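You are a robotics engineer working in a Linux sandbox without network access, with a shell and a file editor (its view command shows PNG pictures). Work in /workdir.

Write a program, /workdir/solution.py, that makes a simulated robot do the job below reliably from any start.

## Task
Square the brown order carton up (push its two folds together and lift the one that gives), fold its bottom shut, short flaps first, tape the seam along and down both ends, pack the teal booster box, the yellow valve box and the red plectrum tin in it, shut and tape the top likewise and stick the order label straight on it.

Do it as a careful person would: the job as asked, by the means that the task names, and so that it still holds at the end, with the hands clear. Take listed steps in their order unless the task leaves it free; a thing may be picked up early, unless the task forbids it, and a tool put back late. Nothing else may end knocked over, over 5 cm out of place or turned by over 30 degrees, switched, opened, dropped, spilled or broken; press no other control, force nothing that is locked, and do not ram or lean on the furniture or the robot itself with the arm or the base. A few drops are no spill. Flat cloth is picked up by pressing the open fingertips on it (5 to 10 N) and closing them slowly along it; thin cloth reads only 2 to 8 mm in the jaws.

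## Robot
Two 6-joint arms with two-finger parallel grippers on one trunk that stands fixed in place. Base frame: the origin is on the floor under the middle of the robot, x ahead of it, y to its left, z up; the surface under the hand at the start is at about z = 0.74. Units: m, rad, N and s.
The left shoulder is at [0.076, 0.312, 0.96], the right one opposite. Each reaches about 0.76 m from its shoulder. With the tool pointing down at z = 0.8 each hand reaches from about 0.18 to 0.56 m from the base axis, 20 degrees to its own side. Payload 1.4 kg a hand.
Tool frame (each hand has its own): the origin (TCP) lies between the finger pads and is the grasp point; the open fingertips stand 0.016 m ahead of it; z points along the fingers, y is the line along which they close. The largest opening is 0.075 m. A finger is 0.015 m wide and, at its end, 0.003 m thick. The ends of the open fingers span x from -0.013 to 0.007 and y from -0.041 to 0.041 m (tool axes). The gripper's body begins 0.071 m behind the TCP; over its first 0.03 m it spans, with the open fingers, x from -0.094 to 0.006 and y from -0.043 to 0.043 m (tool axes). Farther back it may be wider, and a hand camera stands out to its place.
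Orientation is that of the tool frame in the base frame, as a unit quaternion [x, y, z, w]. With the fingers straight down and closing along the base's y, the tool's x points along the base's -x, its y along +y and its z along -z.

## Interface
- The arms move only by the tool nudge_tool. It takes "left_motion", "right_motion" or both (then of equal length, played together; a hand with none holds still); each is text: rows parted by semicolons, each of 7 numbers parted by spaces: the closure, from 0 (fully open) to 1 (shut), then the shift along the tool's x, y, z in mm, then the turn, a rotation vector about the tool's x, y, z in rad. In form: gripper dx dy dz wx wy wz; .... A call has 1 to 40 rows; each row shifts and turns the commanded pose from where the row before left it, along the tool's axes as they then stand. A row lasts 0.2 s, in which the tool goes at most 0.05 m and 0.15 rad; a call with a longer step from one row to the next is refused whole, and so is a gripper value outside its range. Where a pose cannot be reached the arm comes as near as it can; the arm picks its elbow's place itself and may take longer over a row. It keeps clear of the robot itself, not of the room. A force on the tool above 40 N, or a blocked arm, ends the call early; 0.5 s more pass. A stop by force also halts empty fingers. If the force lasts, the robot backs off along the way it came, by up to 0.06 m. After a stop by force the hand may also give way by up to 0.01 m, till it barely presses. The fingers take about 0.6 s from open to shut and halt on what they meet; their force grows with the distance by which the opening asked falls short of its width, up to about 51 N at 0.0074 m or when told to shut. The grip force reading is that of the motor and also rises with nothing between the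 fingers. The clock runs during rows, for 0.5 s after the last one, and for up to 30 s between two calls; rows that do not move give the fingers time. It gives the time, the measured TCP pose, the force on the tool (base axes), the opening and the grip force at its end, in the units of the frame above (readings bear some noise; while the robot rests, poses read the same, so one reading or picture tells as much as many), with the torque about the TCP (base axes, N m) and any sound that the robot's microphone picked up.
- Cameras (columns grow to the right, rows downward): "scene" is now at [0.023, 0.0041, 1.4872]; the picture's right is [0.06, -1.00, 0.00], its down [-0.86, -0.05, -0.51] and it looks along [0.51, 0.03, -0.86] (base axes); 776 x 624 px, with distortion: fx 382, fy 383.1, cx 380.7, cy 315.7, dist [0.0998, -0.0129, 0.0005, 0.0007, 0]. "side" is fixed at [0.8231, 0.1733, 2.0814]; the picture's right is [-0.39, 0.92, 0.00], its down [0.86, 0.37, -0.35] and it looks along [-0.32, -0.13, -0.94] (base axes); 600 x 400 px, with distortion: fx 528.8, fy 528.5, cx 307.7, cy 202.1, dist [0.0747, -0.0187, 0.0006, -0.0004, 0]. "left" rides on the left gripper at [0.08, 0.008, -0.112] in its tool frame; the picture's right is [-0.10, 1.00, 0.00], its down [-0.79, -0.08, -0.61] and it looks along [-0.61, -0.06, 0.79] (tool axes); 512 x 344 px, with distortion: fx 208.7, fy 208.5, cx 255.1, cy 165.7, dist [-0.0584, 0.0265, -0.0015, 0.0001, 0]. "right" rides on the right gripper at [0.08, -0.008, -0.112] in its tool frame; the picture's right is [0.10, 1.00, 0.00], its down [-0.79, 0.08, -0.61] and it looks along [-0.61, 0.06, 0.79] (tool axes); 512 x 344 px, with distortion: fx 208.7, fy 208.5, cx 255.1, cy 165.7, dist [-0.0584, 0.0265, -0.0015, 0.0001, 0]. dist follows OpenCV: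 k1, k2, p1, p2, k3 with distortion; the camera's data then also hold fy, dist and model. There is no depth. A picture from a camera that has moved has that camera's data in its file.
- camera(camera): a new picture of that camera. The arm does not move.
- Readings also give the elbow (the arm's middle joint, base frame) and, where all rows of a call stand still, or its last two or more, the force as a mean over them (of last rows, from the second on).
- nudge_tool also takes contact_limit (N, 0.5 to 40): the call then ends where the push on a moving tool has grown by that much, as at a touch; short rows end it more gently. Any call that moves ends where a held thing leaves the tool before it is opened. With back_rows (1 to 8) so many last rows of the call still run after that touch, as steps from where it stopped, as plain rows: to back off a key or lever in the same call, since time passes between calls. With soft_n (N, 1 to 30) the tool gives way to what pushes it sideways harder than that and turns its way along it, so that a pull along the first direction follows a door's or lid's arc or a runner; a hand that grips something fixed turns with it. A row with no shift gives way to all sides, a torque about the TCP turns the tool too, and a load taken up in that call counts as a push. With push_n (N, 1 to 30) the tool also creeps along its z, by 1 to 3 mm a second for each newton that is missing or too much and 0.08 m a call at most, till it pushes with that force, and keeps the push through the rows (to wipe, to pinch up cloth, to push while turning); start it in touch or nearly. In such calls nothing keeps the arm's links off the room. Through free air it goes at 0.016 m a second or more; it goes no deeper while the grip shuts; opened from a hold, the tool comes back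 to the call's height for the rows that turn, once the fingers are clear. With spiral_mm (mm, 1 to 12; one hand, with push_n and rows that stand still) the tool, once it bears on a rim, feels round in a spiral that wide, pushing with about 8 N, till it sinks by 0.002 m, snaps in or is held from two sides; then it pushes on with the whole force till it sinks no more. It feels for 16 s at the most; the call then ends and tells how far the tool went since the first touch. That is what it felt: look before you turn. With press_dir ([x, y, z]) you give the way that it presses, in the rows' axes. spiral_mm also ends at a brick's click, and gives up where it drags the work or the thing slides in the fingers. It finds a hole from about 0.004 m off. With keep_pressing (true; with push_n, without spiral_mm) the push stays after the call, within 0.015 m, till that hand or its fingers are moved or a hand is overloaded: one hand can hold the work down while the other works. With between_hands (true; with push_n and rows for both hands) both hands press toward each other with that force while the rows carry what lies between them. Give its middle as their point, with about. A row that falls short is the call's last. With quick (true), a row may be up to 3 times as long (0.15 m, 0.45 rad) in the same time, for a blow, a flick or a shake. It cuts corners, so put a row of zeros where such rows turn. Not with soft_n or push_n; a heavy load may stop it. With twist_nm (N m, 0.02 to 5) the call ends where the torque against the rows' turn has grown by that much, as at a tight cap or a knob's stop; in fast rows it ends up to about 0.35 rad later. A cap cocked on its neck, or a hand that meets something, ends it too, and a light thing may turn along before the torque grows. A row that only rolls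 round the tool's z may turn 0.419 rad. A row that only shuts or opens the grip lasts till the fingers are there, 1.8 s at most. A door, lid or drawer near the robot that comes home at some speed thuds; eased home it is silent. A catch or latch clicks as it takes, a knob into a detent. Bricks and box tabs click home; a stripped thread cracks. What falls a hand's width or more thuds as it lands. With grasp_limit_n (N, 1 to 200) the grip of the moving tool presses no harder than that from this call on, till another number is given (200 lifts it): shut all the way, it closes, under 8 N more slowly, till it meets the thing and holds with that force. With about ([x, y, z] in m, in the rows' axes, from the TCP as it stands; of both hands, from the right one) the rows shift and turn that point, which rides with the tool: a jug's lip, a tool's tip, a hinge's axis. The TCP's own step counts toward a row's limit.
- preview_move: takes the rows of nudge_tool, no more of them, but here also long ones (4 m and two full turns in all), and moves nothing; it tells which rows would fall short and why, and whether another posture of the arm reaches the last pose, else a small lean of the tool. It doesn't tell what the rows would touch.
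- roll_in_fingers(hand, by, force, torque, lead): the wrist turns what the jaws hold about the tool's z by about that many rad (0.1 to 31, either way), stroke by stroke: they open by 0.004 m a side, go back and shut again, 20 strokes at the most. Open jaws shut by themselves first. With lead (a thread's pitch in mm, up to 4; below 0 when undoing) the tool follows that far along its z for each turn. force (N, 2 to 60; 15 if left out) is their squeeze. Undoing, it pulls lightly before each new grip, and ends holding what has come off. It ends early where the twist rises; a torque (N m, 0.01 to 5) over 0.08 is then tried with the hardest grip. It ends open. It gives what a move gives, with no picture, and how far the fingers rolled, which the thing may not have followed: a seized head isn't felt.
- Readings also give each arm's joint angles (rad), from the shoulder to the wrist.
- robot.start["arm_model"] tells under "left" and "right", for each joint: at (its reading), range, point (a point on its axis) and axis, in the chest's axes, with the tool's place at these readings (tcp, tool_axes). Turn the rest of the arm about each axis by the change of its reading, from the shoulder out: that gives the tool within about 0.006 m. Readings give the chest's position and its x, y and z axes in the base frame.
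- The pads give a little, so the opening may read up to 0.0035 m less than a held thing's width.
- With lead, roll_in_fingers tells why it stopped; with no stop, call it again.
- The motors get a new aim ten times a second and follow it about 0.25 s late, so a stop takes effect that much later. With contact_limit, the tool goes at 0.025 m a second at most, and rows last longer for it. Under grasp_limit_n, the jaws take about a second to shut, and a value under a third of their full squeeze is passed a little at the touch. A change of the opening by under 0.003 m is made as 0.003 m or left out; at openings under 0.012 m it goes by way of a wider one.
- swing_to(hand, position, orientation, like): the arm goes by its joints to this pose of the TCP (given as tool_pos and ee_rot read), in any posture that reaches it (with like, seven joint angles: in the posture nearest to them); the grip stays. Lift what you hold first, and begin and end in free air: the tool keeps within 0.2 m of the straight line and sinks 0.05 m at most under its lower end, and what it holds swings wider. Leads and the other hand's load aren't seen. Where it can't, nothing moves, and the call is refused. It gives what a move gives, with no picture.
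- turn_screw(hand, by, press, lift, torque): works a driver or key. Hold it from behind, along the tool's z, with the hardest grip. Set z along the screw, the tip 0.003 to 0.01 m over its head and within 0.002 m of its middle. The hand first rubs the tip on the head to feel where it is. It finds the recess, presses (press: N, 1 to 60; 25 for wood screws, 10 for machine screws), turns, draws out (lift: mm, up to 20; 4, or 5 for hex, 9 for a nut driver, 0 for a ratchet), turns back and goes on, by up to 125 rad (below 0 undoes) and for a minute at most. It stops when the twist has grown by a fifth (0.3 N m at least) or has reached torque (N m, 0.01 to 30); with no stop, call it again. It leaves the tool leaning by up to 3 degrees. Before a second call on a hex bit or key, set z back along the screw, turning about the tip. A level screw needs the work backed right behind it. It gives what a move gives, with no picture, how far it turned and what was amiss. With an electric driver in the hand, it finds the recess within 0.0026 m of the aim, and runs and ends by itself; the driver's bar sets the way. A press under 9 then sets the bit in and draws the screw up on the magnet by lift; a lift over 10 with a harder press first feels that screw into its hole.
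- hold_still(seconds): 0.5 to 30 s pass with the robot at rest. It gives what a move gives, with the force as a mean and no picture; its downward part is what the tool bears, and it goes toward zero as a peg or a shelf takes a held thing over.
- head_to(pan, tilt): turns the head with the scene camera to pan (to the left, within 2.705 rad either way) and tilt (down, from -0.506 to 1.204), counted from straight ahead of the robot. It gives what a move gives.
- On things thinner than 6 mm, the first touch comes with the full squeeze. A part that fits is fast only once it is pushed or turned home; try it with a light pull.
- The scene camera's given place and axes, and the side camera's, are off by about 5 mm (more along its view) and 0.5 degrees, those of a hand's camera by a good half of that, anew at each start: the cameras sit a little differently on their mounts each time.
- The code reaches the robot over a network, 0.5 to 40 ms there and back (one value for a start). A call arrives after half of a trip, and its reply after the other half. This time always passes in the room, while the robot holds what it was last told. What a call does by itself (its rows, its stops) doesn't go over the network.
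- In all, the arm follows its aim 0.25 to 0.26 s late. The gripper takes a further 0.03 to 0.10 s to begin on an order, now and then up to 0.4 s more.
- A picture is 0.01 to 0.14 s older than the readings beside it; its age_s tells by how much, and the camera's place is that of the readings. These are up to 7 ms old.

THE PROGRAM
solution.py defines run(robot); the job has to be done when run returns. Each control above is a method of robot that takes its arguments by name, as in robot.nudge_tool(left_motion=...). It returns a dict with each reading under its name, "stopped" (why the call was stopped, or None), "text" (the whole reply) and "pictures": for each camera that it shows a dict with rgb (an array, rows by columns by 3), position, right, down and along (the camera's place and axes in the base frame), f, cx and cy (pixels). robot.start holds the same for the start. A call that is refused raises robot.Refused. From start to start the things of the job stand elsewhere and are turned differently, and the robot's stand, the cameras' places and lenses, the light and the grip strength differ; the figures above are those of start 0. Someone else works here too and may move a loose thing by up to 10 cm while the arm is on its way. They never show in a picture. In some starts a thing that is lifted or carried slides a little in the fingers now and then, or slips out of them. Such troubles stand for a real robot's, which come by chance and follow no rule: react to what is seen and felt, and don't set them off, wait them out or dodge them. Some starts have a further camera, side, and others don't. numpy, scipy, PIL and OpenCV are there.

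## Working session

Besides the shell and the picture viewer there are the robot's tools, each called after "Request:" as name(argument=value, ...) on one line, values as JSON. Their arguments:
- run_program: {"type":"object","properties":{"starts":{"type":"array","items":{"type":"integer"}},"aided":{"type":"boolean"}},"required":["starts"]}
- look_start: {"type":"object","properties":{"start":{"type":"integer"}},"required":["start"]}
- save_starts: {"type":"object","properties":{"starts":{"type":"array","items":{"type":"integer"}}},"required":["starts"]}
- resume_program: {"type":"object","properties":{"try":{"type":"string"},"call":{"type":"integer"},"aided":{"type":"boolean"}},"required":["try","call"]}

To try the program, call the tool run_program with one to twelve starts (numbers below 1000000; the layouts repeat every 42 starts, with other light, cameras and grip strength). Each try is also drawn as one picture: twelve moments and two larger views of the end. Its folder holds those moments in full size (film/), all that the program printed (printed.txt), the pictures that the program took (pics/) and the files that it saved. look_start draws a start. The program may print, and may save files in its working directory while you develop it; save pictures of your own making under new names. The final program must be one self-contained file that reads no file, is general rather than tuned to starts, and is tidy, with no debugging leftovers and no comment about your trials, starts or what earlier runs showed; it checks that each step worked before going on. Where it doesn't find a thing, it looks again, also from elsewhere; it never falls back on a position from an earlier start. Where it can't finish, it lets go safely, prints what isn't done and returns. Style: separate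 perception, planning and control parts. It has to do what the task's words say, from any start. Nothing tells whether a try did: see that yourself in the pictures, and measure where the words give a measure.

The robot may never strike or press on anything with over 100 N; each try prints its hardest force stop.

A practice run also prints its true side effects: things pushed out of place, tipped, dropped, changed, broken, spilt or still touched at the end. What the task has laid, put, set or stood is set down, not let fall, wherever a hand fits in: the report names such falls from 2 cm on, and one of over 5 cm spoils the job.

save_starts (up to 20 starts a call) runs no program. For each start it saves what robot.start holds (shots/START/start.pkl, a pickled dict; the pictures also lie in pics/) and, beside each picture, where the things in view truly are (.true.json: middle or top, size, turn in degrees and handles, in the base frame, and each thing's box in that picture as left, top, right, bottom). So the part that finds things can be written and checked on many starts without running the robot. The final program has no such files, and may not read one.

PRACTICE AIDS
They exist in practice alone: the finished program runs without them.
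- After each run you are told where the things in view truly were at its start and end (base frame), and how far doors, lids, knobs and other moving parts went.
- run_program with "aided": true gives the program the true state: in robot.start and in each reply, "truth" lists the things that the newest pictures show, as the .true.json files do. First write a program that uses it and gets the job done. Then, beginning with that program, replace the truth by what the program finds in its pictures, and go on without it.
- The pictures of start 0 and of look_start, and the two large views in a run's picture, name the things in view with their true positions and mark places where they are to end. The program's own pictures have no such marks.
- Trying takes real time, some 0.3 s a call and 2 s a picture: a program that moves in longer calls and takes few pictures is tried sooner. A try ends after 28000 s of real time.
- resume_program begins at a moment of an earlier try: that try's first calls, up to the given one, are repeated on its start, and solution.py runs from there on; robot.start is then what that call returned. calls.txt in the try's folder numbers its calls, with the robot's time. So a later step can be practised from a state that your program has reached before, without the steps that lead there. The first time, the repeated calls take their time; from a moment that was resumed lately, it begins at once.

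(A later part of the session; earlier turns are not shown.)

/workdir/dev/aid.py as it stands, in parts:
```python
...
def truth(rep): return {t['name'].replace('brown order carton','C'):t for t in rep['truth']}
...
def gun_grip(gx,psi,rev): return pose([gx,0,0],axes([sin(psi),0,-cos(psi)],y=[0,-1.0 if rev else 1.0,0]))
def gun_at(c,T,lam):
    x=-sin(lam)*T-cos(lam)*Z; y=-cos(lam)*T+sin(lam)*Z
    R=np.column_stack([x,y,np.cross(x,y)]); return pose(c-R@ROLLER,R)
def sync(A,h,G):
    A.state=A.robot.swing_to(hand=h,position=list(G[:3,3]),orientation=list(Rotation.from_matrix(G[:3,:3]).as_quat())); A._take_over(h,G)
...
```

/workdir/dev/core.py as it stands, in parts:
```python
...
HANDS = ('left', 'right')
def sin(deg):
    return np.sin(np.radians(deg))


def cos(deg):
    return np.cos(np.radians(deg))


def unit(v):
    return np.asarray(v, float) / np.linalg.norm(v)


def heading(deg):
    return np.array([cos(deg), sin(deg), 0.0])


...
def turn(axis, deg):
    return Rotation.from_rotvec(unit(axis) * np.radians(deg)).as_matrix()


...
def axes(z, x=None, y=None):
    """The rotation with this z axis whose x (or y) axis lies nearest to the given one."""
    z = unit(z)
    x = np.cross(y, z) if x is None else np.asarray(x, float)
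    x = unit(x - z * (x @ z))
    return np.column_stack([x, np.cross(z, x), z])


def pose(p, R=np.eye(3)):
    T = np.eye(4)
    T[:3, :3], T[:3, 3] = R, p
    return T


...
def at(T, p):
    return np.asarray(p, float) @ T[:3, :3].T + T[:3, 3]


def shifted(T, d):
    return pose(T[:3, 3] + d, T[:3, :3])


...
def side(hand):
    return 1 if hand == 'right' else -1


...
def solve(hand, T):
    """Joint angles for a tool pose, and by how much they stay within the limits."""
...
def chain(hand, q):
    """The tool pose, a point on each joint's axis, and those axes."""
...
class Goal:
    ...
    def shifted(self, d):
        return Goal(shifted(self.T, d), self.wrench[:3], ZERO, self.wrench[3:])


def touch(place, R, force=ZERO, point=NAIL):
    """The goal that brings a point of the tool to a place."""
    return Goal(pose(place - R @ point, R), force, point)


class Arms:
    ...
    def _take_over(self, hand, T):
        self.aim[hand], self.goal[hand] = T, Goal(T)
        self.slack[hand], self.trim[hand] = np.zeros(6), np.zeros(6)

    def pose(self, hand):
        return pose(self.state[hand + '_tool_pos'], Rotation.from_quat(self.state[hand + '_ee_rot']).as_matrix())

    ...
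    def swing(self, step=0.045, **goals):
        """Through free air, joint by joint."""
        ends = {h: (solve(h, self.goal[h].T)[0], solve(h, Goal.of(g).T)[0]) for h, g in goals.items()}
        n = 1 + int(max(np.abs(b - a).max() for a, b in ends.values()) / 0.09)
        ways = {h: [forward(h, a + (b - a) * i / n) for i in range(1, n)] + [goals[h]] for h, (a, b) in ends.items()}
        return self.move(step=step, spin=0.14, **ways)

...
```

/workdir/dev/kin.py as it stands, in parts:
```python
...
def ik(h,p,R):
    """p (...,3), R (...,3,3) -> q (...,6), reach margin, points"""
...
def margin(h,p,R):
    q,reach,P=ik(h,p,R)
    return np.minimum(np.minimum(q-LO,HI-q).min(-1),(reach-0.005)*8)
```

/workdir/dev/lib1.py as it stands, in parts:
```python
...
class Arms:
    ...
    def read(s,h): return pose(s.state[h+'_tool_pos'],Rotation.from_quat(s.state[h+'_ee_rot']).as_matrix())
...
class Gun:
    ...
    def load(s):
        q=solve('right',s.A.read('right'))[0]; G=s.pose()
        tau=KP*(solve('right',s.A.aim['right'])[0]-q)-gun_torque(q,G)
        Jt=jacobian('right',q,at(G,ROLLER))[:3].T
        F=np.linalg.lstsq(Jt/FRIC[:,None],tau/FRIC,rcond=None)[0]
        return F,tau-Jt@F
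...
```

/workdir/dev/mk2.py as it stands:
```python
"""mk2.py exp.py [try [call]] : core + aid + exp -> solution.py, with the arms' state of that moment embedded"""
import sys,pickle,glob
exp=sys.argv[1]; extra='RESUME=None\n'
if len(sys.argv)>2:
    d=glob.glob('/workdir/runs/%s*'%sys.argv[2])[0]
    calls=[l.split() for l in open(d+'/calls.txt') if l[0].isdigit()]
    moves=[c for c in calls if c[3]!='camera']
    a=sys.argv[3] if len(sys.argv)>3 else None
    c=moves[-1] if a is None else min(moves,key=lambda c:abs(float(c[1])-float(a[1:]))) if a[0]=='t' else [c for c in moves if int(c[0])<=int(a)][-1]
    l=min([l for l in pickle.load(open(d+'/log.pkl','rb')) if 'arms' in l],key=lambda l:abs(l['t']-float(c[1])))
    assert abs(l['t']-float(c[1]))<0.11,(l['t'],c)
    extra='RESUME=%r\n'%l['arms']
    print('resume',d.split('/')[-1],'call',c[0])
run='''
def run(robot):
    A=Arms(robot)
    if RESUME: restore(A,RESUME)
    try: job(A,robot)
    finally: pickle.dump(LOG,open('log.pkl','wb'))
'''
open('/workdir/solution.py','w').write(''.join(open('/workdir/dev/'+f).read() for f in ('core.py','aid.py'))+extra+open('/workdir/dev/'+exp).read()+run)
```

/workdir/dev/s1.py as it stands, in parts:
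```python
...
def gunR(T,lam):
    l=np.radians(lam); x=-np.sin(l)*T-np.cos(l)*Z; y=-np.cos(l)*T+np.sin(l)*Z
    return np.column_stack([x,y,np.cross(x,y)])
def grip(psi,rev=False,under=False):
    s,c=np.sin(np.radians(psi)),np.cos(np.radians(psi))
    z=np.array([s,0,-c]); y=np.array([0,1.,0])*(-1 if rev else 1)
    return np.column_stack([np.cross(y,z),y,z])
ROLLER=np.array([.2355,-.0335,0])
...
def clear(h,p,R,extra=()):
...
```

View /workdir/tmp/a.png

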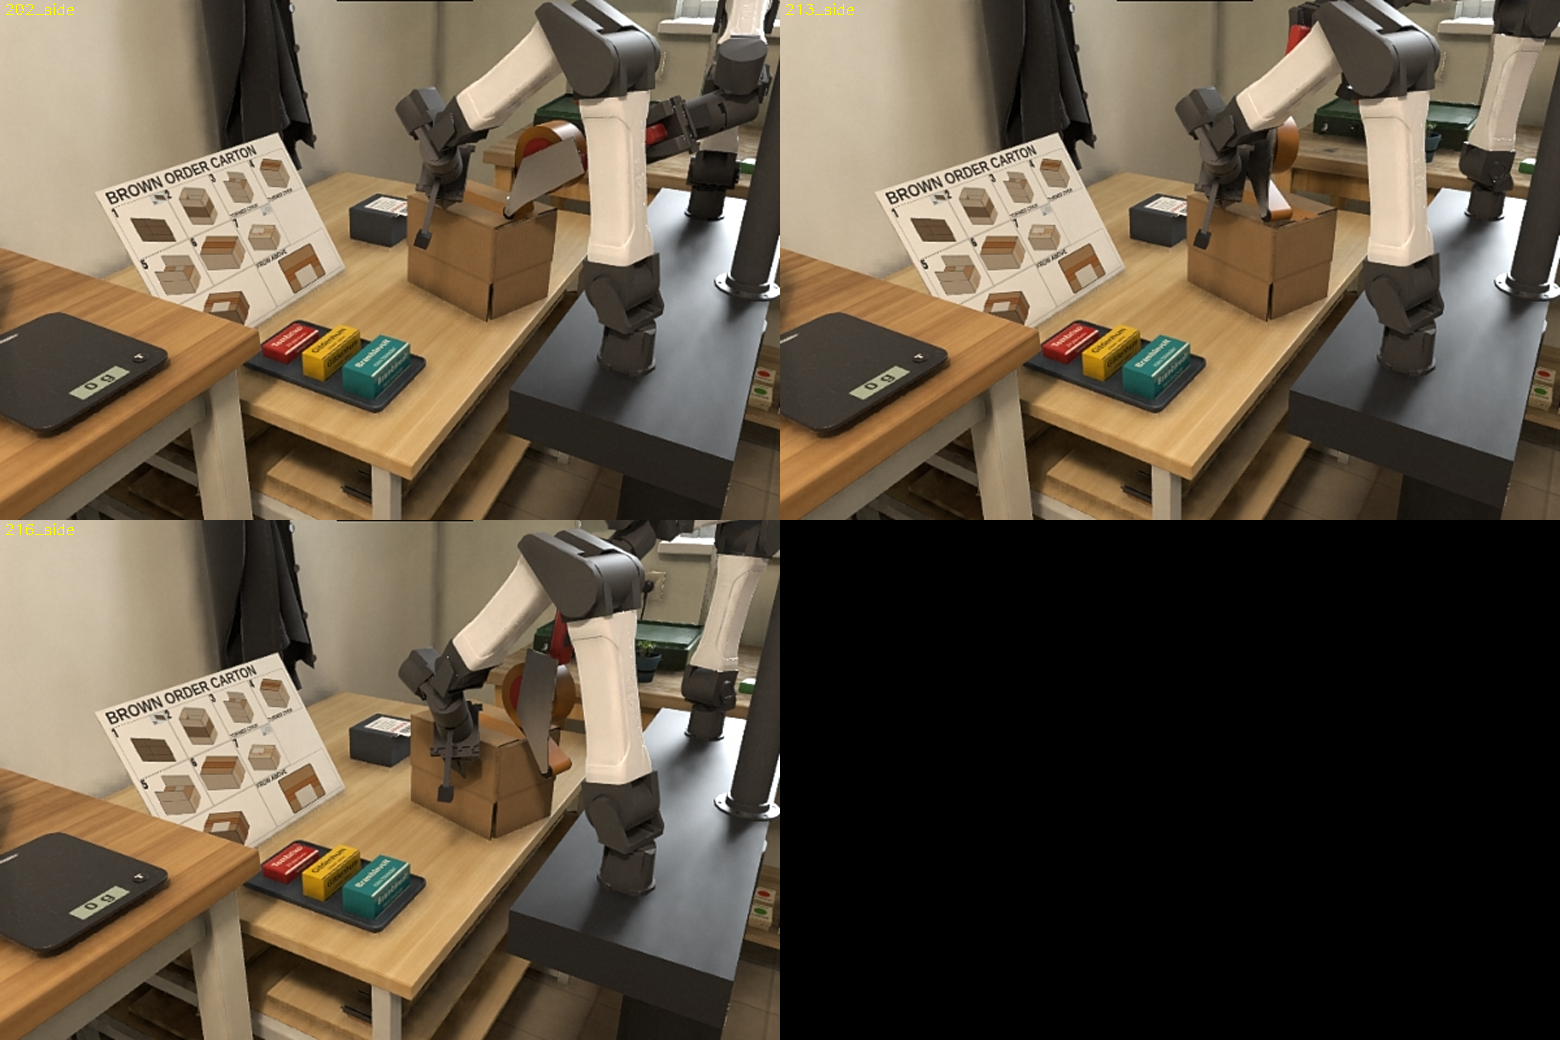

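```bash
cd /workdir
cat dev/kin.py; cat > tmp/z.py <<'E'
exec(open('/workdir/dev/core.py').read())
q=np.array([1.7,-0.07,2.11,-0.05,2.45,-0.74]); T,P,Ax=chain('right',q); print(P.round(3),T[:3,3])
E
python3 tmp/z.py
```

```text
import numpy as np
from scipy.spatial.transform import Rotation as Rot
LO=np.array([-2.583,-1.536,0.035,-1.536,0.035,-2.059]); HI=np.array([3.019,2.059,3.054,1.536,3.107,2.059])
def ik(h,p,R):
    """p (...,3), R (...,3,3) -> q (...,6), reach margin, points"""
    s=1 if h=='right' else -1
    x,z=R[...,0],R[...,2]
    W=p-0.1663*z-0.044*x
    rel=W-np.array([0.06,-0.3*s,0.9601]); az=np.arctan2(rel[...,1],rel[...,0])
    e=np.stack([np.cos(az),np.sin(az),0*az],-1); n=np.stack([-np.sin(az),np.cos(az),0*az],-1)
    zn=(z*n).sum(-1); yaw=np.arcsin(np.clip(zn,-1,1)); pitch=np.arctan2(-z[...,2],(z*e).sum(-1))
    d=e*np.cos(pitch)[...,None]+np.array([0,0,-1.])*np.sin(pitch)[...,None]
    x0=np.cross(n,d); y0=np.cross(z,x0)
    roll=np.arctan2((x*y0).sum(-1),(x*x0).sum(-1))
    r=np.hypot(rel[...,0],rel[...,1])-0.02-0.074*np.cos(pitch); hh=rel[...,2]+0.074*np.sin(pitch)
    a,b=0.264,np.hypot(0.245,0.06); D=np.hypot(r,hh)
    reach=a+b-D; Dc=np.clip(D,0.02,a+b-1e-6)
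    q2=np.arctan2(r,hh)-np.arccos(np.clip((a*a+Dc*Dc-b*b)/(2*a*Dc),-1,1))
    q3=np.pi-np.arccos(np.clip((a*a+b*b-Dc*Dc)/(2*a*b),-1,1))+np.arctan2(0.06,0.245)
    q4=pitch-q2-q3+np.pi/2
    q=np.stack([s*az,q2,q3,q4,np.pi/2-s*yaw,s*roll],-1)
    S=np.array([0.06,-0.3*s,0.9601])+0.02*e
    E=S+a*(e*np.sin(q2)[...,None]+np.array([0,0,1.])*np.cos(q2)[...,None])
    return q,reach,dict(S=S,E=E,J4=W-0.074*d,W=W)
def margin(h,p,R):
    q,reach,P=ik(h,p,R)
    return np.minimum(np.minimum(q-LO,HI-q).min(-1),(reach-0.005)*8)
[[ 0.06  -0.3    0.96 ]
 [ 0.057 -0.28   0.96 ]
 [ 0.06  -0.298  1.223]
 [ 0.028 -0.055  1.166]
 [ 0.019  0.012  1.136]
 [ 0.019  0.012  1.136]] [0.15713926 0.09335407 1.07251994]
```

```bash
cd /workdir; cat > tmp/s7.py <<'E'
import sys; sys.path.insert(0,'/workdir/dev')
from s1 import *
def clear2(p,R,extra):
    q,reach,P=kin.ik('right',p,R); x,z=R[...,0],R[...,2]
    pts=[(P['W'],.04),(P['J4'],.04),((P['J4']+P['E'])/2,.04),(p-.1*z-.044*x,.055),(p-.112*z+.08*x,.025)]+extra
    return np.min([np.hypot(pt[...,0]+.03,pt[...,1])-.02-r for pt,r in pts]+[np.hypot(pt[...,0]-.09,pt[...,1]-.3)-.07-r for pt,r in pts],0)
def score(C,T,G,gx,top,parts=False):
    best=[]
    for s,dz,lams in ((-.15,-.058,(-8,-2,3)),(-.126,-.01,(-8,-2,3)),(0,.012,range(-10,70,10)),(.126,0,(52,60,70)),(.126,-.06,(52,60,70)),(.15,-.06,[25])):
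        m=[]
        for lam in lams:
            Rg=gunR(T,lam); c=C+s*T+(top+dz)*Z
            p=c+Rg@(np.array([gx,0,0])-ROLLER); R=np.broadcast_to(Rg@G,p.shape[:-1]+(3,3)); ex=[(c+Rg@(np.array([-.05,0,0])-ROLLER),.02)]
            m.append(np.minimum(np.minimum(kin.margin('right',p,R),8*clear('right',p,R,ex)+.1),8*clear2(p,R,ex)))
        best.append(np.max(m,0))
    return np.array(best) if parts else np.min(best,0)
if __name__=='__main__':
  xs=np.arange(.34,.53,.03); ys=np.arange(.10,-.21,-.05)
  X,Y=np.meshgrid(xs,ys,indexing='ij'); C=np.stack([X,Y,0*X],-1)
  for gx in (.04,):
   for psi in (-15,0,10,20,30):
    azs=(120,135,150,165,180,195); ms=[]
    for az in azs:
      T=np.array([np.cos(np.radians(az)),np.sin(np.radians(az)),0])
      ms.append(np.minimum(score(C,T,grip(psi,True),gx,.848),score(C,T,grip(psi,True),gx,.922)))
    print('psi',psi,'gx',gx,azs,'ys',ys.round(2))
    for i in range(len(xs)-1,-1,-1): print('%.2f'%xs[i],' |'.join(''.join('%3d'%(100*v) if v>0 else '  .' for v in m[i]) for m in ms))
E
python3 tmp/s7.py
```

```text
psi -15 gx 0.04 (120, 135, 150, 165, 180, 195) ys [ 0.1   0.05  0.   -0.05 -0.1  -0.15 -0.2 ]
0.52  17 12  9  7  .  .  . | 26 14  3  .  .  .  . |  8  .  .  .  .  .  . |  .  .  .  .  .  .  . |  .  .  .  .  .  .  . |  .  .  .  .  .  .  .
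0.49  10  5  1  .  .  .  . | 22 10  .  .  .  .  . |  5  .  .  .  .  .  . |  .  .  .  .  .  .  . |  .  .  .  .  .  .  . |  .  .  .  .  .  .  .
0.46   0  .  .  .  .  .  . |  4  7  .  .  .  .  . |  0  .  .  .  .  .  . |  .  .  .  .  .  .  . |  .  .  .  .  .  .  . |  .  .  .  .  .  .  .
0.43   .  .  .  .  .  .  . |  .  3  .  .  .  .  . |  .  .  .  .  .  .  . |  .  .  .  .  .  .  . |  .  .  .  .  .  .  . |  .  .  .  .  .  .  .
0.40   .  .  .  .  .  .  . |  .  .  .  .  .  .  . |  .  .  .  .  .  .  . |  .  .  .  .  .  .  . |  .  .  .  .  .  .  . |  .  .  .  .  .  .  .
0.37   .  .  .  .  .  .  . |  .  .  .  .  .  .  . |  .  .  .  .  .  .  . |  .  .  .  .  .  .  . |  .  .  .  .  .  .  . |  .  .  .  .  .  .  .
0.34   .  .  .  .  .  .  . |  .  .  .  .  .  .  . |  .  .  .  .  .  .  . |  .  .  .  .  .  .  . |  .  .  .  .  .  .  . |  .  .  .  .  .  .  .
psi 0 gx 0.04 (120, 135, 150, 165, 180, 195) ys [ 0.1   0.05  0.   -0.05 -0.1  -0.15 -0.2 ]
0.52   . 29 43 44 35 24 13 | 31 46 36 24 13  3  . | 23 26 15  4  .  .  . |  .  .  .  .  .  .  . |  .  .  .  .  .  .  . |  .  .  .  .  .  .  .
0.49   . 19 42 42 32 21 10 |  9 32 34 22 11  0  . | 23 24 13  1  .  .  . |  .  5  .  .  .  .  . |  .  .  .  .  .  .  . |  .  .  .  .  .  .  .
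0.46   .  1 32 41 30 18  7 |  . 16 32 20  9  .  . |  0 23 11  .  .  .  . | 14  3  .  .  .  .  . |  .  .  .  .  .  .  . |  .  .  .  .  .  .  .
0.43   .  . 14 40 28 16  5 |  .  2 28 19  7  .  . |  .  8 10  .  .  .  . | 13  1  .  .  .  .  . |  .  .  .  .  .  .  . |  .  .  .  .  .  .  .
0.40   .  .  . 27 27 15  3 |  .  .  8 14  6  .  . |  .  .  9  .  .  .  . | 12  0  .  .  .  .  . |  .  .  .  .  .  .  . |  .  .  .  .  .  .  .
0.37   .  .  . 11 11 11  2 |  .  .  . 10  6  .  . |  .  .  1  .  .  .  . | 10  0  .  .  .  .  . |  .  .  .  .  .  .  . |  .  .  .  .  .  .  .
0.34   .  .  . 10 10 10  2 |  .  .  .  0  .  .  . |  .  .  .  .  .  .  . |  .  .  .  .  .  .  . |  .  .  .  .  .  .  . |  .  .  .  .  .  .  .
psi 10 gx 0.04 (120, 135, 150, 165, 180, 195) ys [ 0.1   0.05  0.   -0.05 -0.1  -0.15 -0.2 ]
0.52   .  4 40 40 41 42 41 | 15 41 44 43 40 32 25 |  1 11 18 21 20 11  . |  .  .  .  .  .  .  . |  .  .  .  .  .  .  . |  .  .  .  .  .  .  .
0.49   .  7 31 39 40 41 41 |  . 22 43 43 40 32 23 | 21 31 39 30 23  5  . |  .  .  .  .  .  .  . |  .  .  .  .  .  .  . |  .  .  .  .  .  .  .
0.46   .  . 15 38 38 39 40 |  .  5 37 42 40 32 19 |  0 23 39 30 20  2  . |  . 10 17  5  .  .  . |  .  .  .  .  .  .  . |  .  .  .  .  .  .  .
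0.43   .  .  3 34 36 37 38 |  .  . 26 27 27 27 16 |  .  8 24 24 19  0  . | 18 27 22  3  .  .  . |  .  .  .  .  .  .  . |  .  .  .  .  .  .  .
0.40   .  .  . 20 24 24 24 |  .  .  8 20 20 20 15 |  .  . 17 18 19  0  . | 19 20 20  2  .  .  . |  .  6  .  .  .  .  . |  .  .  .  .  .  .  .
0.37   .  .  . 10 20 20 20 |  .  .  .  9  5 12 13 |  .  .  .  . 13  2  . |  1  .  4  4  .  .  . | 14  7  .  .  .  .  . |  .  .  .  .  .  .  .
0.34   .  .  .  4 18 18 13 |  .  .  .  .  .  . 13 |  .  .  .  .  .  6  . |  .  .  .  1  .  .  . |  .  .  .  .  .  .  . |  .  .  .  .  .  .  .
psi 20 gx 0.04 (120, 135, 150, 165, 180, 195) ys [ 0.1   0.05  0.   -0.05 -0.1  -0.15 -0.2 ]
0.52   .  .  9 37 38 39 41 |  0 22 30 34 33 29 20 |  .  .  .  .  .  .  . |  .  .  .  .  .  .  . |  .  .  .  .  .  .  . |  .  .  .  .  .  .  .
0.49   .  . 13 36 37 38 39 |  . 14 40 41 41 40 37 |  .  4 10 13 12  5  . |  .  .  .  .  .  .  . |  .  .  .  .  .  .  . |  .  .  .  .  .  .  .
0.46   .  .  1 33 35 36 37 |  .  . 26 39 40 40 32 |  . 23 30 33 31 14  . |  .  .  .  .  .  .  . |  .  .  .  .  .  .  . |  .  .  .  .  .  .  .
0.43   .  .  . 22 33 34 35 |  .  . 14 32 32 32 31 |  .  8 31 30 31 14  . |  .  1  8  9  .  .  . |  .  .  .  .  .  .  . |  .  .  .  .  .  .  .
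0.40   .  .  . 11 31 31 31 |  .  .  6 27 28 26 31 |  .  . 12  6 21 16  . |  9  6 19 15  .  .  . |  .  .  .  .  .  .  . |  .  .  .  .  .  .  .
0.37   .  .  .  . 30 30 30 |  .  .  .  8 10  2 21 |  .  .  .  .  4 18  6 |  .  .  .  7  2  .  . |  .  .  0  .  .  .  . |  .  .  .  .  .  .  .
0.34   .  .  .  . 24 18 17 |  .  .  .  .  .  .  7 |  .  .  .  .  .  4 12 |  .  .  .  .  8  1  . |  .  .  .  .  .  .  . |  .  .  .  .  .  .  .
psi 30 gx 0.04 (120, 135, 150, 165, 180, 195) ys [ 0.1   0.05  0.   -0.05 -0.1  -0.15 -0.2 ]
0.52   .  .  .  7 36 36 29 |  .  .  .  3  3  0  . |  .  .  .  .  .  .  . |  .  .  .  .  .  .  . |  .  .  .  .  .  .  . |  .  .  .  .  .  .  .
0.49   .  .  . 10 34 35 36 |  .  . 18 22 22 18 10 |  .  .  .  .  .  .  . |  .  .  .  .  .  .  . |  .  .  .  .  .  .  . |  .  .  .  .  .  .  .
0.46   .  .  . 11 33 34 35 |  .  . 16 37 37 35 27 |  .  .  0  4  3  .  . |  .  .  .  .  .  .  . |  .  .  .  .  .  .  . |  .  .  .  .  .  .  .
0.43   .  .  .  6 32 32 33 |  .  .  3 35 35 36 36 |  .  8 19 22 21 15  5 |  .  .  .  .  .  .  . |  .  .  .  .  .  .  . |  .  .  .  .  .  .  .
0.40   .  .  .  . 31 31 31 |  .  .  . 32 26 27 31 |  .  .  5  4  6 31 19 |  .  .  .  2  0  .  . |  .  .  .  .  .  .  . |  .  .  .  .  .  .  .
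0.37   .  .  .  . 27 30 30 |  .  .  . 19  6  3  9 |  .  .  .  .  . 14 22 |  .  .  .  . 19 11  . |  .  .  .  .  .  .  . |  .  .  .  .  .  .  .
0.34   .  .  .  . 20 28 24 |  .  .  .  4  .  .  . |  .  .  .  .  .  .  8 |  .  .  .  .  8  7  . |  .  .  .  0  .  .  . |  .  .  .  .  .  .  .
```

```bash
cd /workdir; python3 - <<'E'
import json,glob,numpy as np
np.set_printoptions(precision=3,suppress=True,linewidth=200)
for s in range(42):
    T={}
    for f in glob.glob('shots/%d/pics/*.true.json'%s):
        d=json.load(open(f))
        for t in (d if isinstance(d,list) else d['things']): T[t['name']]=t
    g=lambda k: (np.round(T[k]['centre'][:2],3).tolist(),T[k].get('yaw')) if k in T else None
    print(s,'C',g('brown order carton'),'tray',g('order tray'),'gun',g('red tape gun'),'lab',g('order label'),'scale',g('kitchen scale'))
E
```

```text
0 C ([0.438, -0.044], -98.0) tray None gun None lab ([0.623, -0.19], -95.0) scale ([0.58, 0.6], -90.0)
1 C ([0.419, -0.077], -69.0) tray None gun None lab ([0.694, -0.252], -67.0) scale None
2 C ([0.429, 0.063], -86.0) tray ([0.37, 0.307], 81.0) gun ([0.446, -0.3], 0.0) lab ([0.622, -0.152], -88.0) scale None
3 C ([0.385, 0.058], -97.0) tray ([0.348, 0.336], -21.0) gun ([0.446, -0.3], 0.0) lab ([0.618, -0.114], -111.0) scale None
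4 C ([0.437, -0.125], -111.0) tray None gun None lab ([0.681, -0.318], -55.0) scale ([0.63, 0.5], -90.0)
5 C ([0.485, 0.036], -120.0) tray None gun None lab ([0.651, -0.176], -87.0) scale ([0.63, 0.65], -90.0)
6 C ([0.42, 0.006], -96.0) tray ([0.435, 0.25], -90.0) gun ([0.456, -0.38], -1.0) lab ([0.656, -0.179], -101.0) scale None
7 C ([0.36, 0.031], -100.0) tray ([0.435, 0.25], -90.0) gun None lab ([0.625, -0.191], -72.0) scale None
8 C ([0.465, 0.09], -90.0) tray ([0.485, 0.35], -90.0) gun ([0.496, -0.3], 0.0) lab ([0.669, -0.15], -90.0) scale None
9 C ([0.445, 0.025], -108.0) tray None gun ([0.5, -0.336], 1.0) lab ([0.693, -0.147], -88.0) scale None
10 C ([0.471, -0.12], -85.0) tray None gun ([0.558, -0.48], -1.0) lab ([0.732, -0.306], -68.0) scale None
11 C ([0.331, -0.045], -95.0) tray None gun None lab ([0.527, -0.242], -105.0) scale ([0.53, 0.6], -90.0)
12 C ([0.492, 0.115], -92.0) tray None gun None lab ([0.689, -0.115], -71.0) scale None
13 C ([0.499, 0.017], -85.0) tray ([0.469, 0.272], 77.0) gun None lab ([0.719, -0.2], -90.0) scale None
14 C ([0.492, 0.042], -100.0) tray ([0.47, 0.263], -89.0) gun None lab ([0.727, -0.144], -94.0) scale None
15 C ([0.479, 0.016], -90.0) tray ([0.451, 0.254], -100.0) gun ([0.504, -0.317], 0.0) lab ([0.677, -0.126], -115.0) scale None
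16 C ([0.521, -0.004], -115.0) tray ([0.538, 0.274], 75.0) gun None lab ([0.749, -0.203], -94.0) scale None
17 C ([0.381, 0.087], -98.0) tray ([0.326, 0.313], -94.0) gun None lab ([0.598, -0.185], -65.0) scale None
18 C ([0.433, -0.026], -90.0) tray ([0.509, 0.204], 100.0) gun ([0.508, -0.372], -4.0) lab ([0.695, -0.178], -105.0) scale None
19 C ([0.412, -0.028], -86.0) tray None gun None lab ([0.621, -0.208], -105.0) scale None
20 C ([0.361, 0.001], -89.0) tray None gun None lab ([0.636, -0.255], -94.0) scale ([0.58, 0.6], -90.0)
21 C ([0.385, 0.046], -110.0) tray ([0.404, 0.314], 95.0) gun ([0.446, -0.3], 0.0) lab ([0.603, -0.09], -109.0) scale None
22 C ([0.404, 0.011], -83.0) tray ([0.406, 0.291], 69.0) gun None lab ([0.61, -0.235], -82.0) scale None
23 C ([0.476, -0.048], -90.0) tray ([0.424, 0.268], 103.0) gun ([0.501, -0.38], -2.0) lab ([0.658, -0.216], -92.0) scale None
24 C ([0.443, -0.028], -96.0) tray ([0.423, 0.238], -122.0) gun None lab ([0.671, -0.228], -91.0) scale None
25 C ([0.43, -0.047], -86.0) tray ([0.383, 0.251], -91.0) gun None lab ([0.62, -0.223], -104.0) scale None
26 C ([0.383, 0.041], -97.0) tray ([0.406, 0.308], -69.0) gun ([0.446, -0.35], 0.0) lab ([0.61, -0.184], -78.0) scale None
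27 C ([0.418, -0.037], -91.0) tray ([0.47, 0.225], -113.0) gun None lab ([0.693, -0.257], -80.0) scale None
28 C ([0.447, 0.033], -93.0) tray ([0.412, 0.287], 0.0) gun None lab ([0.631, -0.19], -79.0) scale None
29 C ([0.411, -0.008], -82.0) tray ([0.435, 0.3], -90.0) gun None lab ([0.662, -0.213], -79.0) scale None
30 C ([0.478, 0.034], -93.0) tray None gun None lab ([0.684, -0.191], -80.0) scale None
31 C ([0.515, 0.04], -90.0) tray None gun None lab ([0.719, -0.2], -90.0) scale None
32 C ([0.484, 0.049], -93.0) tray ([0.485, 0.35], -90.0) gun ([0.495, -0.308], 0.0) lab ([0.682, -0.157], -78.0) scale None
33 C ([0.425, -0.006], -67.0) tray ([0.428, 0.262], -91.0) gun ([0.496, -0.372], 0.0) lab ([0.712, -0.219], -103.0) scale None
34 C ([0.49, -0.004], -93.0) tray ([0.437, 0.283], 115.0) gun None lab ([0.687, -0.137], -76.0) scale None
35 C ([0.475, 0.09], -105.0) tray ([0.429, 0.332], -83.0) gun None lab ([0.699, -0.146], -73.0) scale None
36 C ([0.465, 0.04], -90.0) tray ([0.485, 0.3], -90.0) gun None lab ([0.669, -0.2], -90.0) scale None
37 C ([0.494, 0.037], -106.0) tray ([0.485, 0.3], -90.0) gun ([0.503, -0.325], -2.0) lab ([0.645, -0.162], -95.0) scale ([0.63, 0.65], -90.0)
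38 C ([0.435, 0.057], -110.0) tray ([0.485, 0.35], -90.0) gun None lab ([0.708, -0.127], -86.0) scale None
39 C ([0.439, -0.002], -105.0) tray ([0.374, 0.28], 67.0) gun None lab ([0.646, -0.166], -117.0) scale None
40 C ([0.436, 0.033], -82.0) tray None gun None lab ([0.69, -0.168], -80.0) scale None
41 C ([0.53, 0.091], -96.0) tray ([0.541, 0.351], -61.0) gun None lab ([0.762, -0.123], -105.0) scale None
```

```bash
cd /workdir; cat > tmp/body.py <<'E'
exec(open('/workdir/dev/core.py').read()+open('/workdir/dev/aid.py').read())
HAND_BALLS=np.array([[-.07,.022,-.085,.026],[-.07,-.022,-.085,.026],[-.02,.022,-.085,.026],[-.02,-.022,-.085,.026],[-.028,0,-.04,.026],[-.008,0,-.005,.012],[-.044,0,-.125,.033],[.08,0,-.112,.02],[.035,0,-.125,.012]])
def balls(h,T):
    q,m=solve(h,T); T,P,Ax=chain(h,q); S,E,F,Wr=P[1:5]; d=unit(F-E); crank=E+turn(Ax[2],-76)@d*.06
    pts=[(S,.05),(S+(E-S)/3,.042),(S+(E-S)*2/3,.042),(E,.05),(crank,.05)]+[(crank+(F-crank)*f,.038) for f in(.25,.5,.75,1)]+[(Wr,.036),(Wr-side(h)*Ax[4]*.05,.038)]
    return np.vstack([[np.append(p,r) for p,r in pts],np.column_stack([at(T,HAND_BALLS[:,:3]),HAND_BALLS[:,3]])]),m
GUN_BALLS=np.array([[x,0,0,.016] for x in(-.05,-.02,.02,.06)]+[[.1295+.026*cos(a),.026+.026*sin(a),0,.031] for a in (0,90,180,270)]+[[.15,-.02,0,.029],[.19,-.02,0,.029]]+[[.2355,-.0335,z,.014] for z in(-.016,.016)])
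def gballs(G): return np.column_stack([at(G,GUN_BALLS[:,:3]),GUN_BALLS[:,3]])
def gap(a,b): return (np.linalg.norm(a[:,None,:3]-b[None,:,:3],axis=2)-a[:,None,3]-b[None,:,3]).min()
def fixed(b):
    post=(np.hypot(b[:,0]+.03,b[:,1])-.02-b[:,3]).min(); b=b[2:]
    plate=(np.hypot(np.maximum(b[:,0]-.165,0),np.maximum(b[:,2]-.86,0))-b[:,3]).min()
    return min(post,plate,(b[:,2]-.74-b[:,3]).min())
E
cat > tmp/s8.py <<'E'
exec(open('/workdir/tmp/body.py').read())
import itertools
def lane(C,az,psi,top):
    Tv=heading(az); g=gun_grip(.04,psi,True); out=[]
    for s,dz,lam in ((-.15,-.055,3),(-.126,-.005,3),(-.04,.012,10),(.03,.012,20),(.08,.012,30),(.126,0,50),(.126,-.055,52),(.15,-.055,25)):
        G=gun_at(np.array([*C,top+dz])+s*Tv,Tv,lam); b,m=balls('right',G@g); gb=gballs(G)
        own=gap(np.vstack([b[11:],gb]),b[:4])
        out.append((np.vstack([b,gb]),min(m/8,fixed(np.vstack([b,gb[:4]])),own)))
    return out
def best(C,az,psi):
    Tv=heading(az); N=np.cross(Z,Tv); res=[]
    for top in (.922,.848):
        ln=lane(C,az,psi,top); r=min(m for b,m in ln)
        if r<0: return r,
        opts=[]
        for s,a,p in itertools.product((-.05,0,.05),(0,25,50,75),(35,50)):
            d=heading(az-180-a); R=axes(cos(p)*d-sin(p)*Z,x=-d)
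            b,m=balls('left',touch(np.array([*C,top])+s*Tv-.062*N,R).T)
            opts.append((min(m/8,min(gap(b,x) for x,_ in ln[2:])),s,a,p))
        res.append((r,)+max(opts))
    return min(min(r[:2]) for r in res),res
if __name__=='__main__':
  xs=np.arange(.34,.50,.03); ys=np.arange(.05,-.16,-.05); azs=(120,135,150,165)
  for psi in (0,10,20,30):
    print('psi',psi,azs,ys.round(2))
    for x in xs[::-1]: print('%.2f'%x,' |'.join(''.join('%4d'%(1000*best((x,y),az,psi)[0]) for y in ys) for az in azs))
E
time python3 tmp/s8.py
```

```text
psi 0 (120, 135, 150, 165) [ 0.05  0.   -0.05 -0.1  -0.15]
0.49  -24 -11  -3   0  -8 |   4   4   6  16   3 |  25  19   5  -7 -21 |  10  -2 -15 -30 -50
0.46  -14  -3   3   4   1 |   4   6  13  14   0 |  25  17   3 -10 -25 |   7  -6 -20 -39  -2
0.43  -19  -3   4   4   4 |   4   8  25  12  -1 |  25  15   1 -12 -29 |   5  -8 -23 -49  -1
0.40  -21  -6   4   4   6 |   3   6  14  11  -2 |  11  11   1 -13 -30 |   4  -9 -25   0  -7
0.37  -26  -9   4   6   8 |  -4   6  10  10  -2 |  10   4   1 -12 -29 |   4  -9 -25   0  -6
0.34  -50 -18   6  10  10 | -20  -2   2 -12  -1 |  -9 -25  -1  -1 -26 |  -2 -14 -23 -48  -1
psi 10 (120, 135, 150, 165) [ 0.05  0.   -0.05 -0.1  -0.15]
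0.49  -35 -18  -4   0  -8 |   4   4   6  24  25 |  25  26  30  26   8 | -19 -19  -5 -19 -21
0.46  -36 -10   3   4   1 |   4   6  13  25  25 |  25  36  38  26   3 |  10  18   7 -13 -26
0.43  -36  -8   4   4   4 |   0   8  25  25  26 |  25  27  27  24   1 |  31  28   4 -16 -25
0.40  -41 -15   4   4   6 |  -9   6  23  23  23 |  22  23  22  23   1 |  23  23   4 -17 -24
0.37  -36 -20   4   6   8 | -17   6  13  11  12 |  -1  -2  -7  23   3 |  -3  11   6 -15 -24
0.34  -43 -27   4  11  23 |  -2  -6 -10 -17 -16 | -26 -26 -33  -4   8 | -32 -15  -6 -10 -21
psi 20 (120, 135, 150, 165) [ 0.05  0.   -0.05 -0.1  -0.15]
0.49  -26 -41 -22  -5  -8 |   1   4   6  24  25 |   2  10  14  12   4 | -49 -42 -40 -45 -56
0.46  -22 -38 -19   4   1 |  -2   4  13  25  25 |  25  34  38  36  18 | -24 -19 -19 -20 -32
0.43  -20 -40 -12   4   4 |  -9   6  25  25  26 |  25  37  37  37  18 |   0   7   9  -1 -19
0.40  -20 -39  -4   4   6 | -21   6  25  26  26 |  15  18   9  18  20 |  10  18  20   0 -11
0.37  -23 -36   0   6   8 | -29   6  12  14   2 |  -3  -4 -20  -9  24 | -19  -8   5   4  -6
0.34  -29 -29  -3  11  24 |  -3  -5  -9  -9 -26 | -22 -27 -47 -25   1 | -47 -23 -21  11   3
psi 30 (120, 135, 150, 165) [ 0.05  0.   -0.05 -0.1  -0.15]
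0.49  -76 -31 -44 -31 -10 | -28  -2   5  24  19 | -34 -25 -21 -22 -28 | -83 -75 -72 -74 -81
0.46  -75 -29 -44 -27   1 | -26   3  13  25  25 | -19  -2   1   0 -19 | -59 -51 -47 -49 -57
0.43  -76 -30 -39 -22   4 | -28   4  25  25  26 |  11  20  24  23  16 | -35 -27 -23 -25 -33
0.40  -80 -34 -39 -11   4 | -30   4  25  26  26 |  11   8   9   0  18 | -19  -4   0  -2 -19
0.37  -86 -41 -30   0   8 | -38   0  12  10   8 |  -9 -15 -17 -32  -6 | -20 -37  -2  20  11
0.34  -95 -50 -19   4  25 |   0  -5  -8 -11 -20 | -30 -35 -36 -54 -15 | -33 -52 -27   2   3
real	0m18.508s
user	0m18.268s
sys	0m0.135s
```

```bash
cd /workdir
cat > dev/e26.py <<'E'
def job(A,robot):
    for h in HANDS: A._take_over(h,A.pose(h))
    sync(A,'left',shifted(A.pose('left'),[.02,.08,.05]))
    sync(A,'right',shifted(A.pose('right'),[0,0,.05]))
    robot.camera(camera='side')
    sync(A,'right',shifted(A.pose('right'),[.12,-.25,.03]))
    A.opening['left']=.075
    a=heading(-40); A.swing(left=pose([.33,.05,1.04],axes(cos(75)*a-sin(75)*Z,x=-a)))
    for c in ('scene','left','side'): T=truth(robot.camera(camera=c))
    print(list(T))
E
python3 dev/mk2.py e26.py 042
```

```text
resume 042_start8 call 178
```

Request:
resume_program(try="042_start8", call=178, aided=true)

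```text
start 8: the program ran to its end; ended at 223 s after 8 calls; force stops 0; side effects: mo gun is still touched; picture: runs/043_start8/film.png
truly, at the start (base frame, m): brown order carton middle [0.465, 0.09, 0.742], turned -90.0 degrees; teal booster box middle [0.403, 0.35, 0.765], turned -90.0 degrees; brown order carton inside top [0.42, 0.09, 0.818], turned -90.0 degrees; yellow valve box middle [0.486, 0.35, 0.764], turned -90.0 degrees; red plectrum tin middle [0.568, 0.35, 0.755], turned -90.0 degrees; order label middle [0.669, -0.15, 0.815], turned -90.0 degrees; brown order carton back bottom flap middle [0.376, -0.06, 0.751], turned to 0.0 degrees (shut 90.0, open 0.0); brown order carton front bottom flap middle [0.376, 0.09, 0.742], turned to 0.0 degrees (shut 90.0, open 0.0); brown order carton left bottom flap middle [0.38, 0.125, 0.748], turned to 0.0 degrees (shut 90.0, open 0.0); brown order carton back wall middle [0.465, -0.06, 0.751], turned to 178.0 degrees (shut 90.0, open 0.0); order tray middle [0.485, 0.35, 0.746], turned -90.0 degrees; brown order carton left wall middle [0.465, 0.125, 0.748], turned to 2.0 degrees (shut 90.0, open 0.0); brown order carton back top flap middle [0.554, -0.06, 0.751], turned to 0.0 degrees (shut 90.0, open 0.0); brown order carton left top flap middle [0.55, 0.125, 0.748], turned to 0.0 degrees (shut 90.0, open 0.0); brown order carton front top flap middle [0.554, 0.09, 0.742], turned to 0.0 degrees (shut 90.0, open 0.0); red tape gun middle [0.496, -0.3, 0.769], turned 0.0 degrees
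truly, at the end (base frame, m): brown order carton middle [0.459, -0.125, 0.866], turned -10.0 degrees; teal booster box middle [0.403, 0.35, 0.765], turned -90.0 degrees; brown order carton inside top [0.472, -0.049, 0.911], turned -10.0 degrees; yellow valve box middle [0.486, 0.35, 0.764], turned -90.0 degrees; red plectrum tin middle [0.568, 0.35, 0.755], turned -90.0 degrees; order label middle [0.669, -0.15, 0.815], turned -90.0 degrees; red tape gun middle [0.363, -0.186, 1.096], turned -96.0 degrees; brown order carton left bottom flap middle [0.403, -0.039, 0.911], turned to 93.0 degrees (shut 90.0, open 0.0); brown order carton left wall middle [0.366, -0.03, 0.866], turned to 87.4 degrees (shut 90.0, open 0.0); brown order carton back bottom flap middle [0.486, -0.013, 0.917], turned to 90.5 degrees (shut 90.0, open 0.0); brown order carton front bottom flap middle [0.466, -0.087, 0.917], turned to 90.2 degrees (shut 90.0, open 0.0); brown order carton back wall middle [0.492, 0.025, 0.866], turned to 92.6 degrees (shut 90.0, open 0.0); brown order carton left top flap middle [0.366, -0.03, 0.782], turned to 1.0 degrees (shut 90.0, open 0.0); brown order carton back top flap middle [0.493, 0.026, 0.778], turned to -1.3 degrees (shut 90.0, open 0.0); brown order carton front top flap middle [0.459, -0.124, 0.778], turned to 1.5 degrees (shut 90.0, open 0.0)
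truly, parts that move: brown order carton back bottom flap turns from 90 (shut) to 0 (open) degrees: 0 at the start, 0 to 90.6 on the way, 90.5 at the end; brown order carton front bottom flap turns from 90 (shut) to 0 (open) degrees: 0 at the start, 0 to 90.4 on the way, 90.2 at the end; brown order carton left bottom flap turns from 90 (shut) to 0 (open) degrees: 0 at the start, 0 to 93 on the way, 93 at the end; brown order carton back wall turns from 90 (shut) to 0 (open) degrees: 178 at the start, 92.6 to 178 on the way, 92.6 at the end; brown order carton left wall turns from 90 (shut) to 0 (open) degrees: 2 at the start, 2 to 87.4 on the way, 87.4 at the end; brown order carton back top flap turns from 90 (shut) to 0 (open) degrees: 0 at the start, -1.4 to 0.8 on the way, -1.3 at the end; brown order carton left top flap turns from 90 (shut) to 0 (open) degrees: 0 at the start, 0 to 1.1 on the way, 1 at the end; brown order carton front top flap turns from 90 (shut) to 0 (open) degrees: 0 at the start, 0 to 2.6 on the way, 1.5 at the end
['C', 'teal booster box', 'C inside', 'yellow valve box', 'red plectrum tin', 'order label', 'red tape gun', 'C left bottom flap', 'C left wall', 'C back bottom flap', 'C front bottom flap', 'C back wall', 'C left top flap', 'C back top flap', 'C front top flap']
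```

```bash
cd /workdir; python3 - <<'E'
import cv2,glob,numpy as np
fs=sorted(glob.glob('runs/043_start8/pics/*.png')); print(fs)
g=lambda k: cv2.imread([f for f in fs if k in f][-1])
up=lambda im,s: cv2.resize(im,None,fx=s,fy=s,interpolation=cv2.INTER_CUBIC)
ims=[up(g('scene')[270:420,350:500],3),up(g('left')[::-1,::-1],1.3),up(g('side')[120:270,300:450],3)]
cv2.imwrite('tmp/a.png',np.hstack([i[:447] for i in ims]))
E
```

```text
['runs/043_start8/pics/221_side.png', 'runs/043_start8/pics/225_scene.png', 'runs/043_start8/pics/226_left.png', 'runs/043_start8/pics/227_side.png']
```

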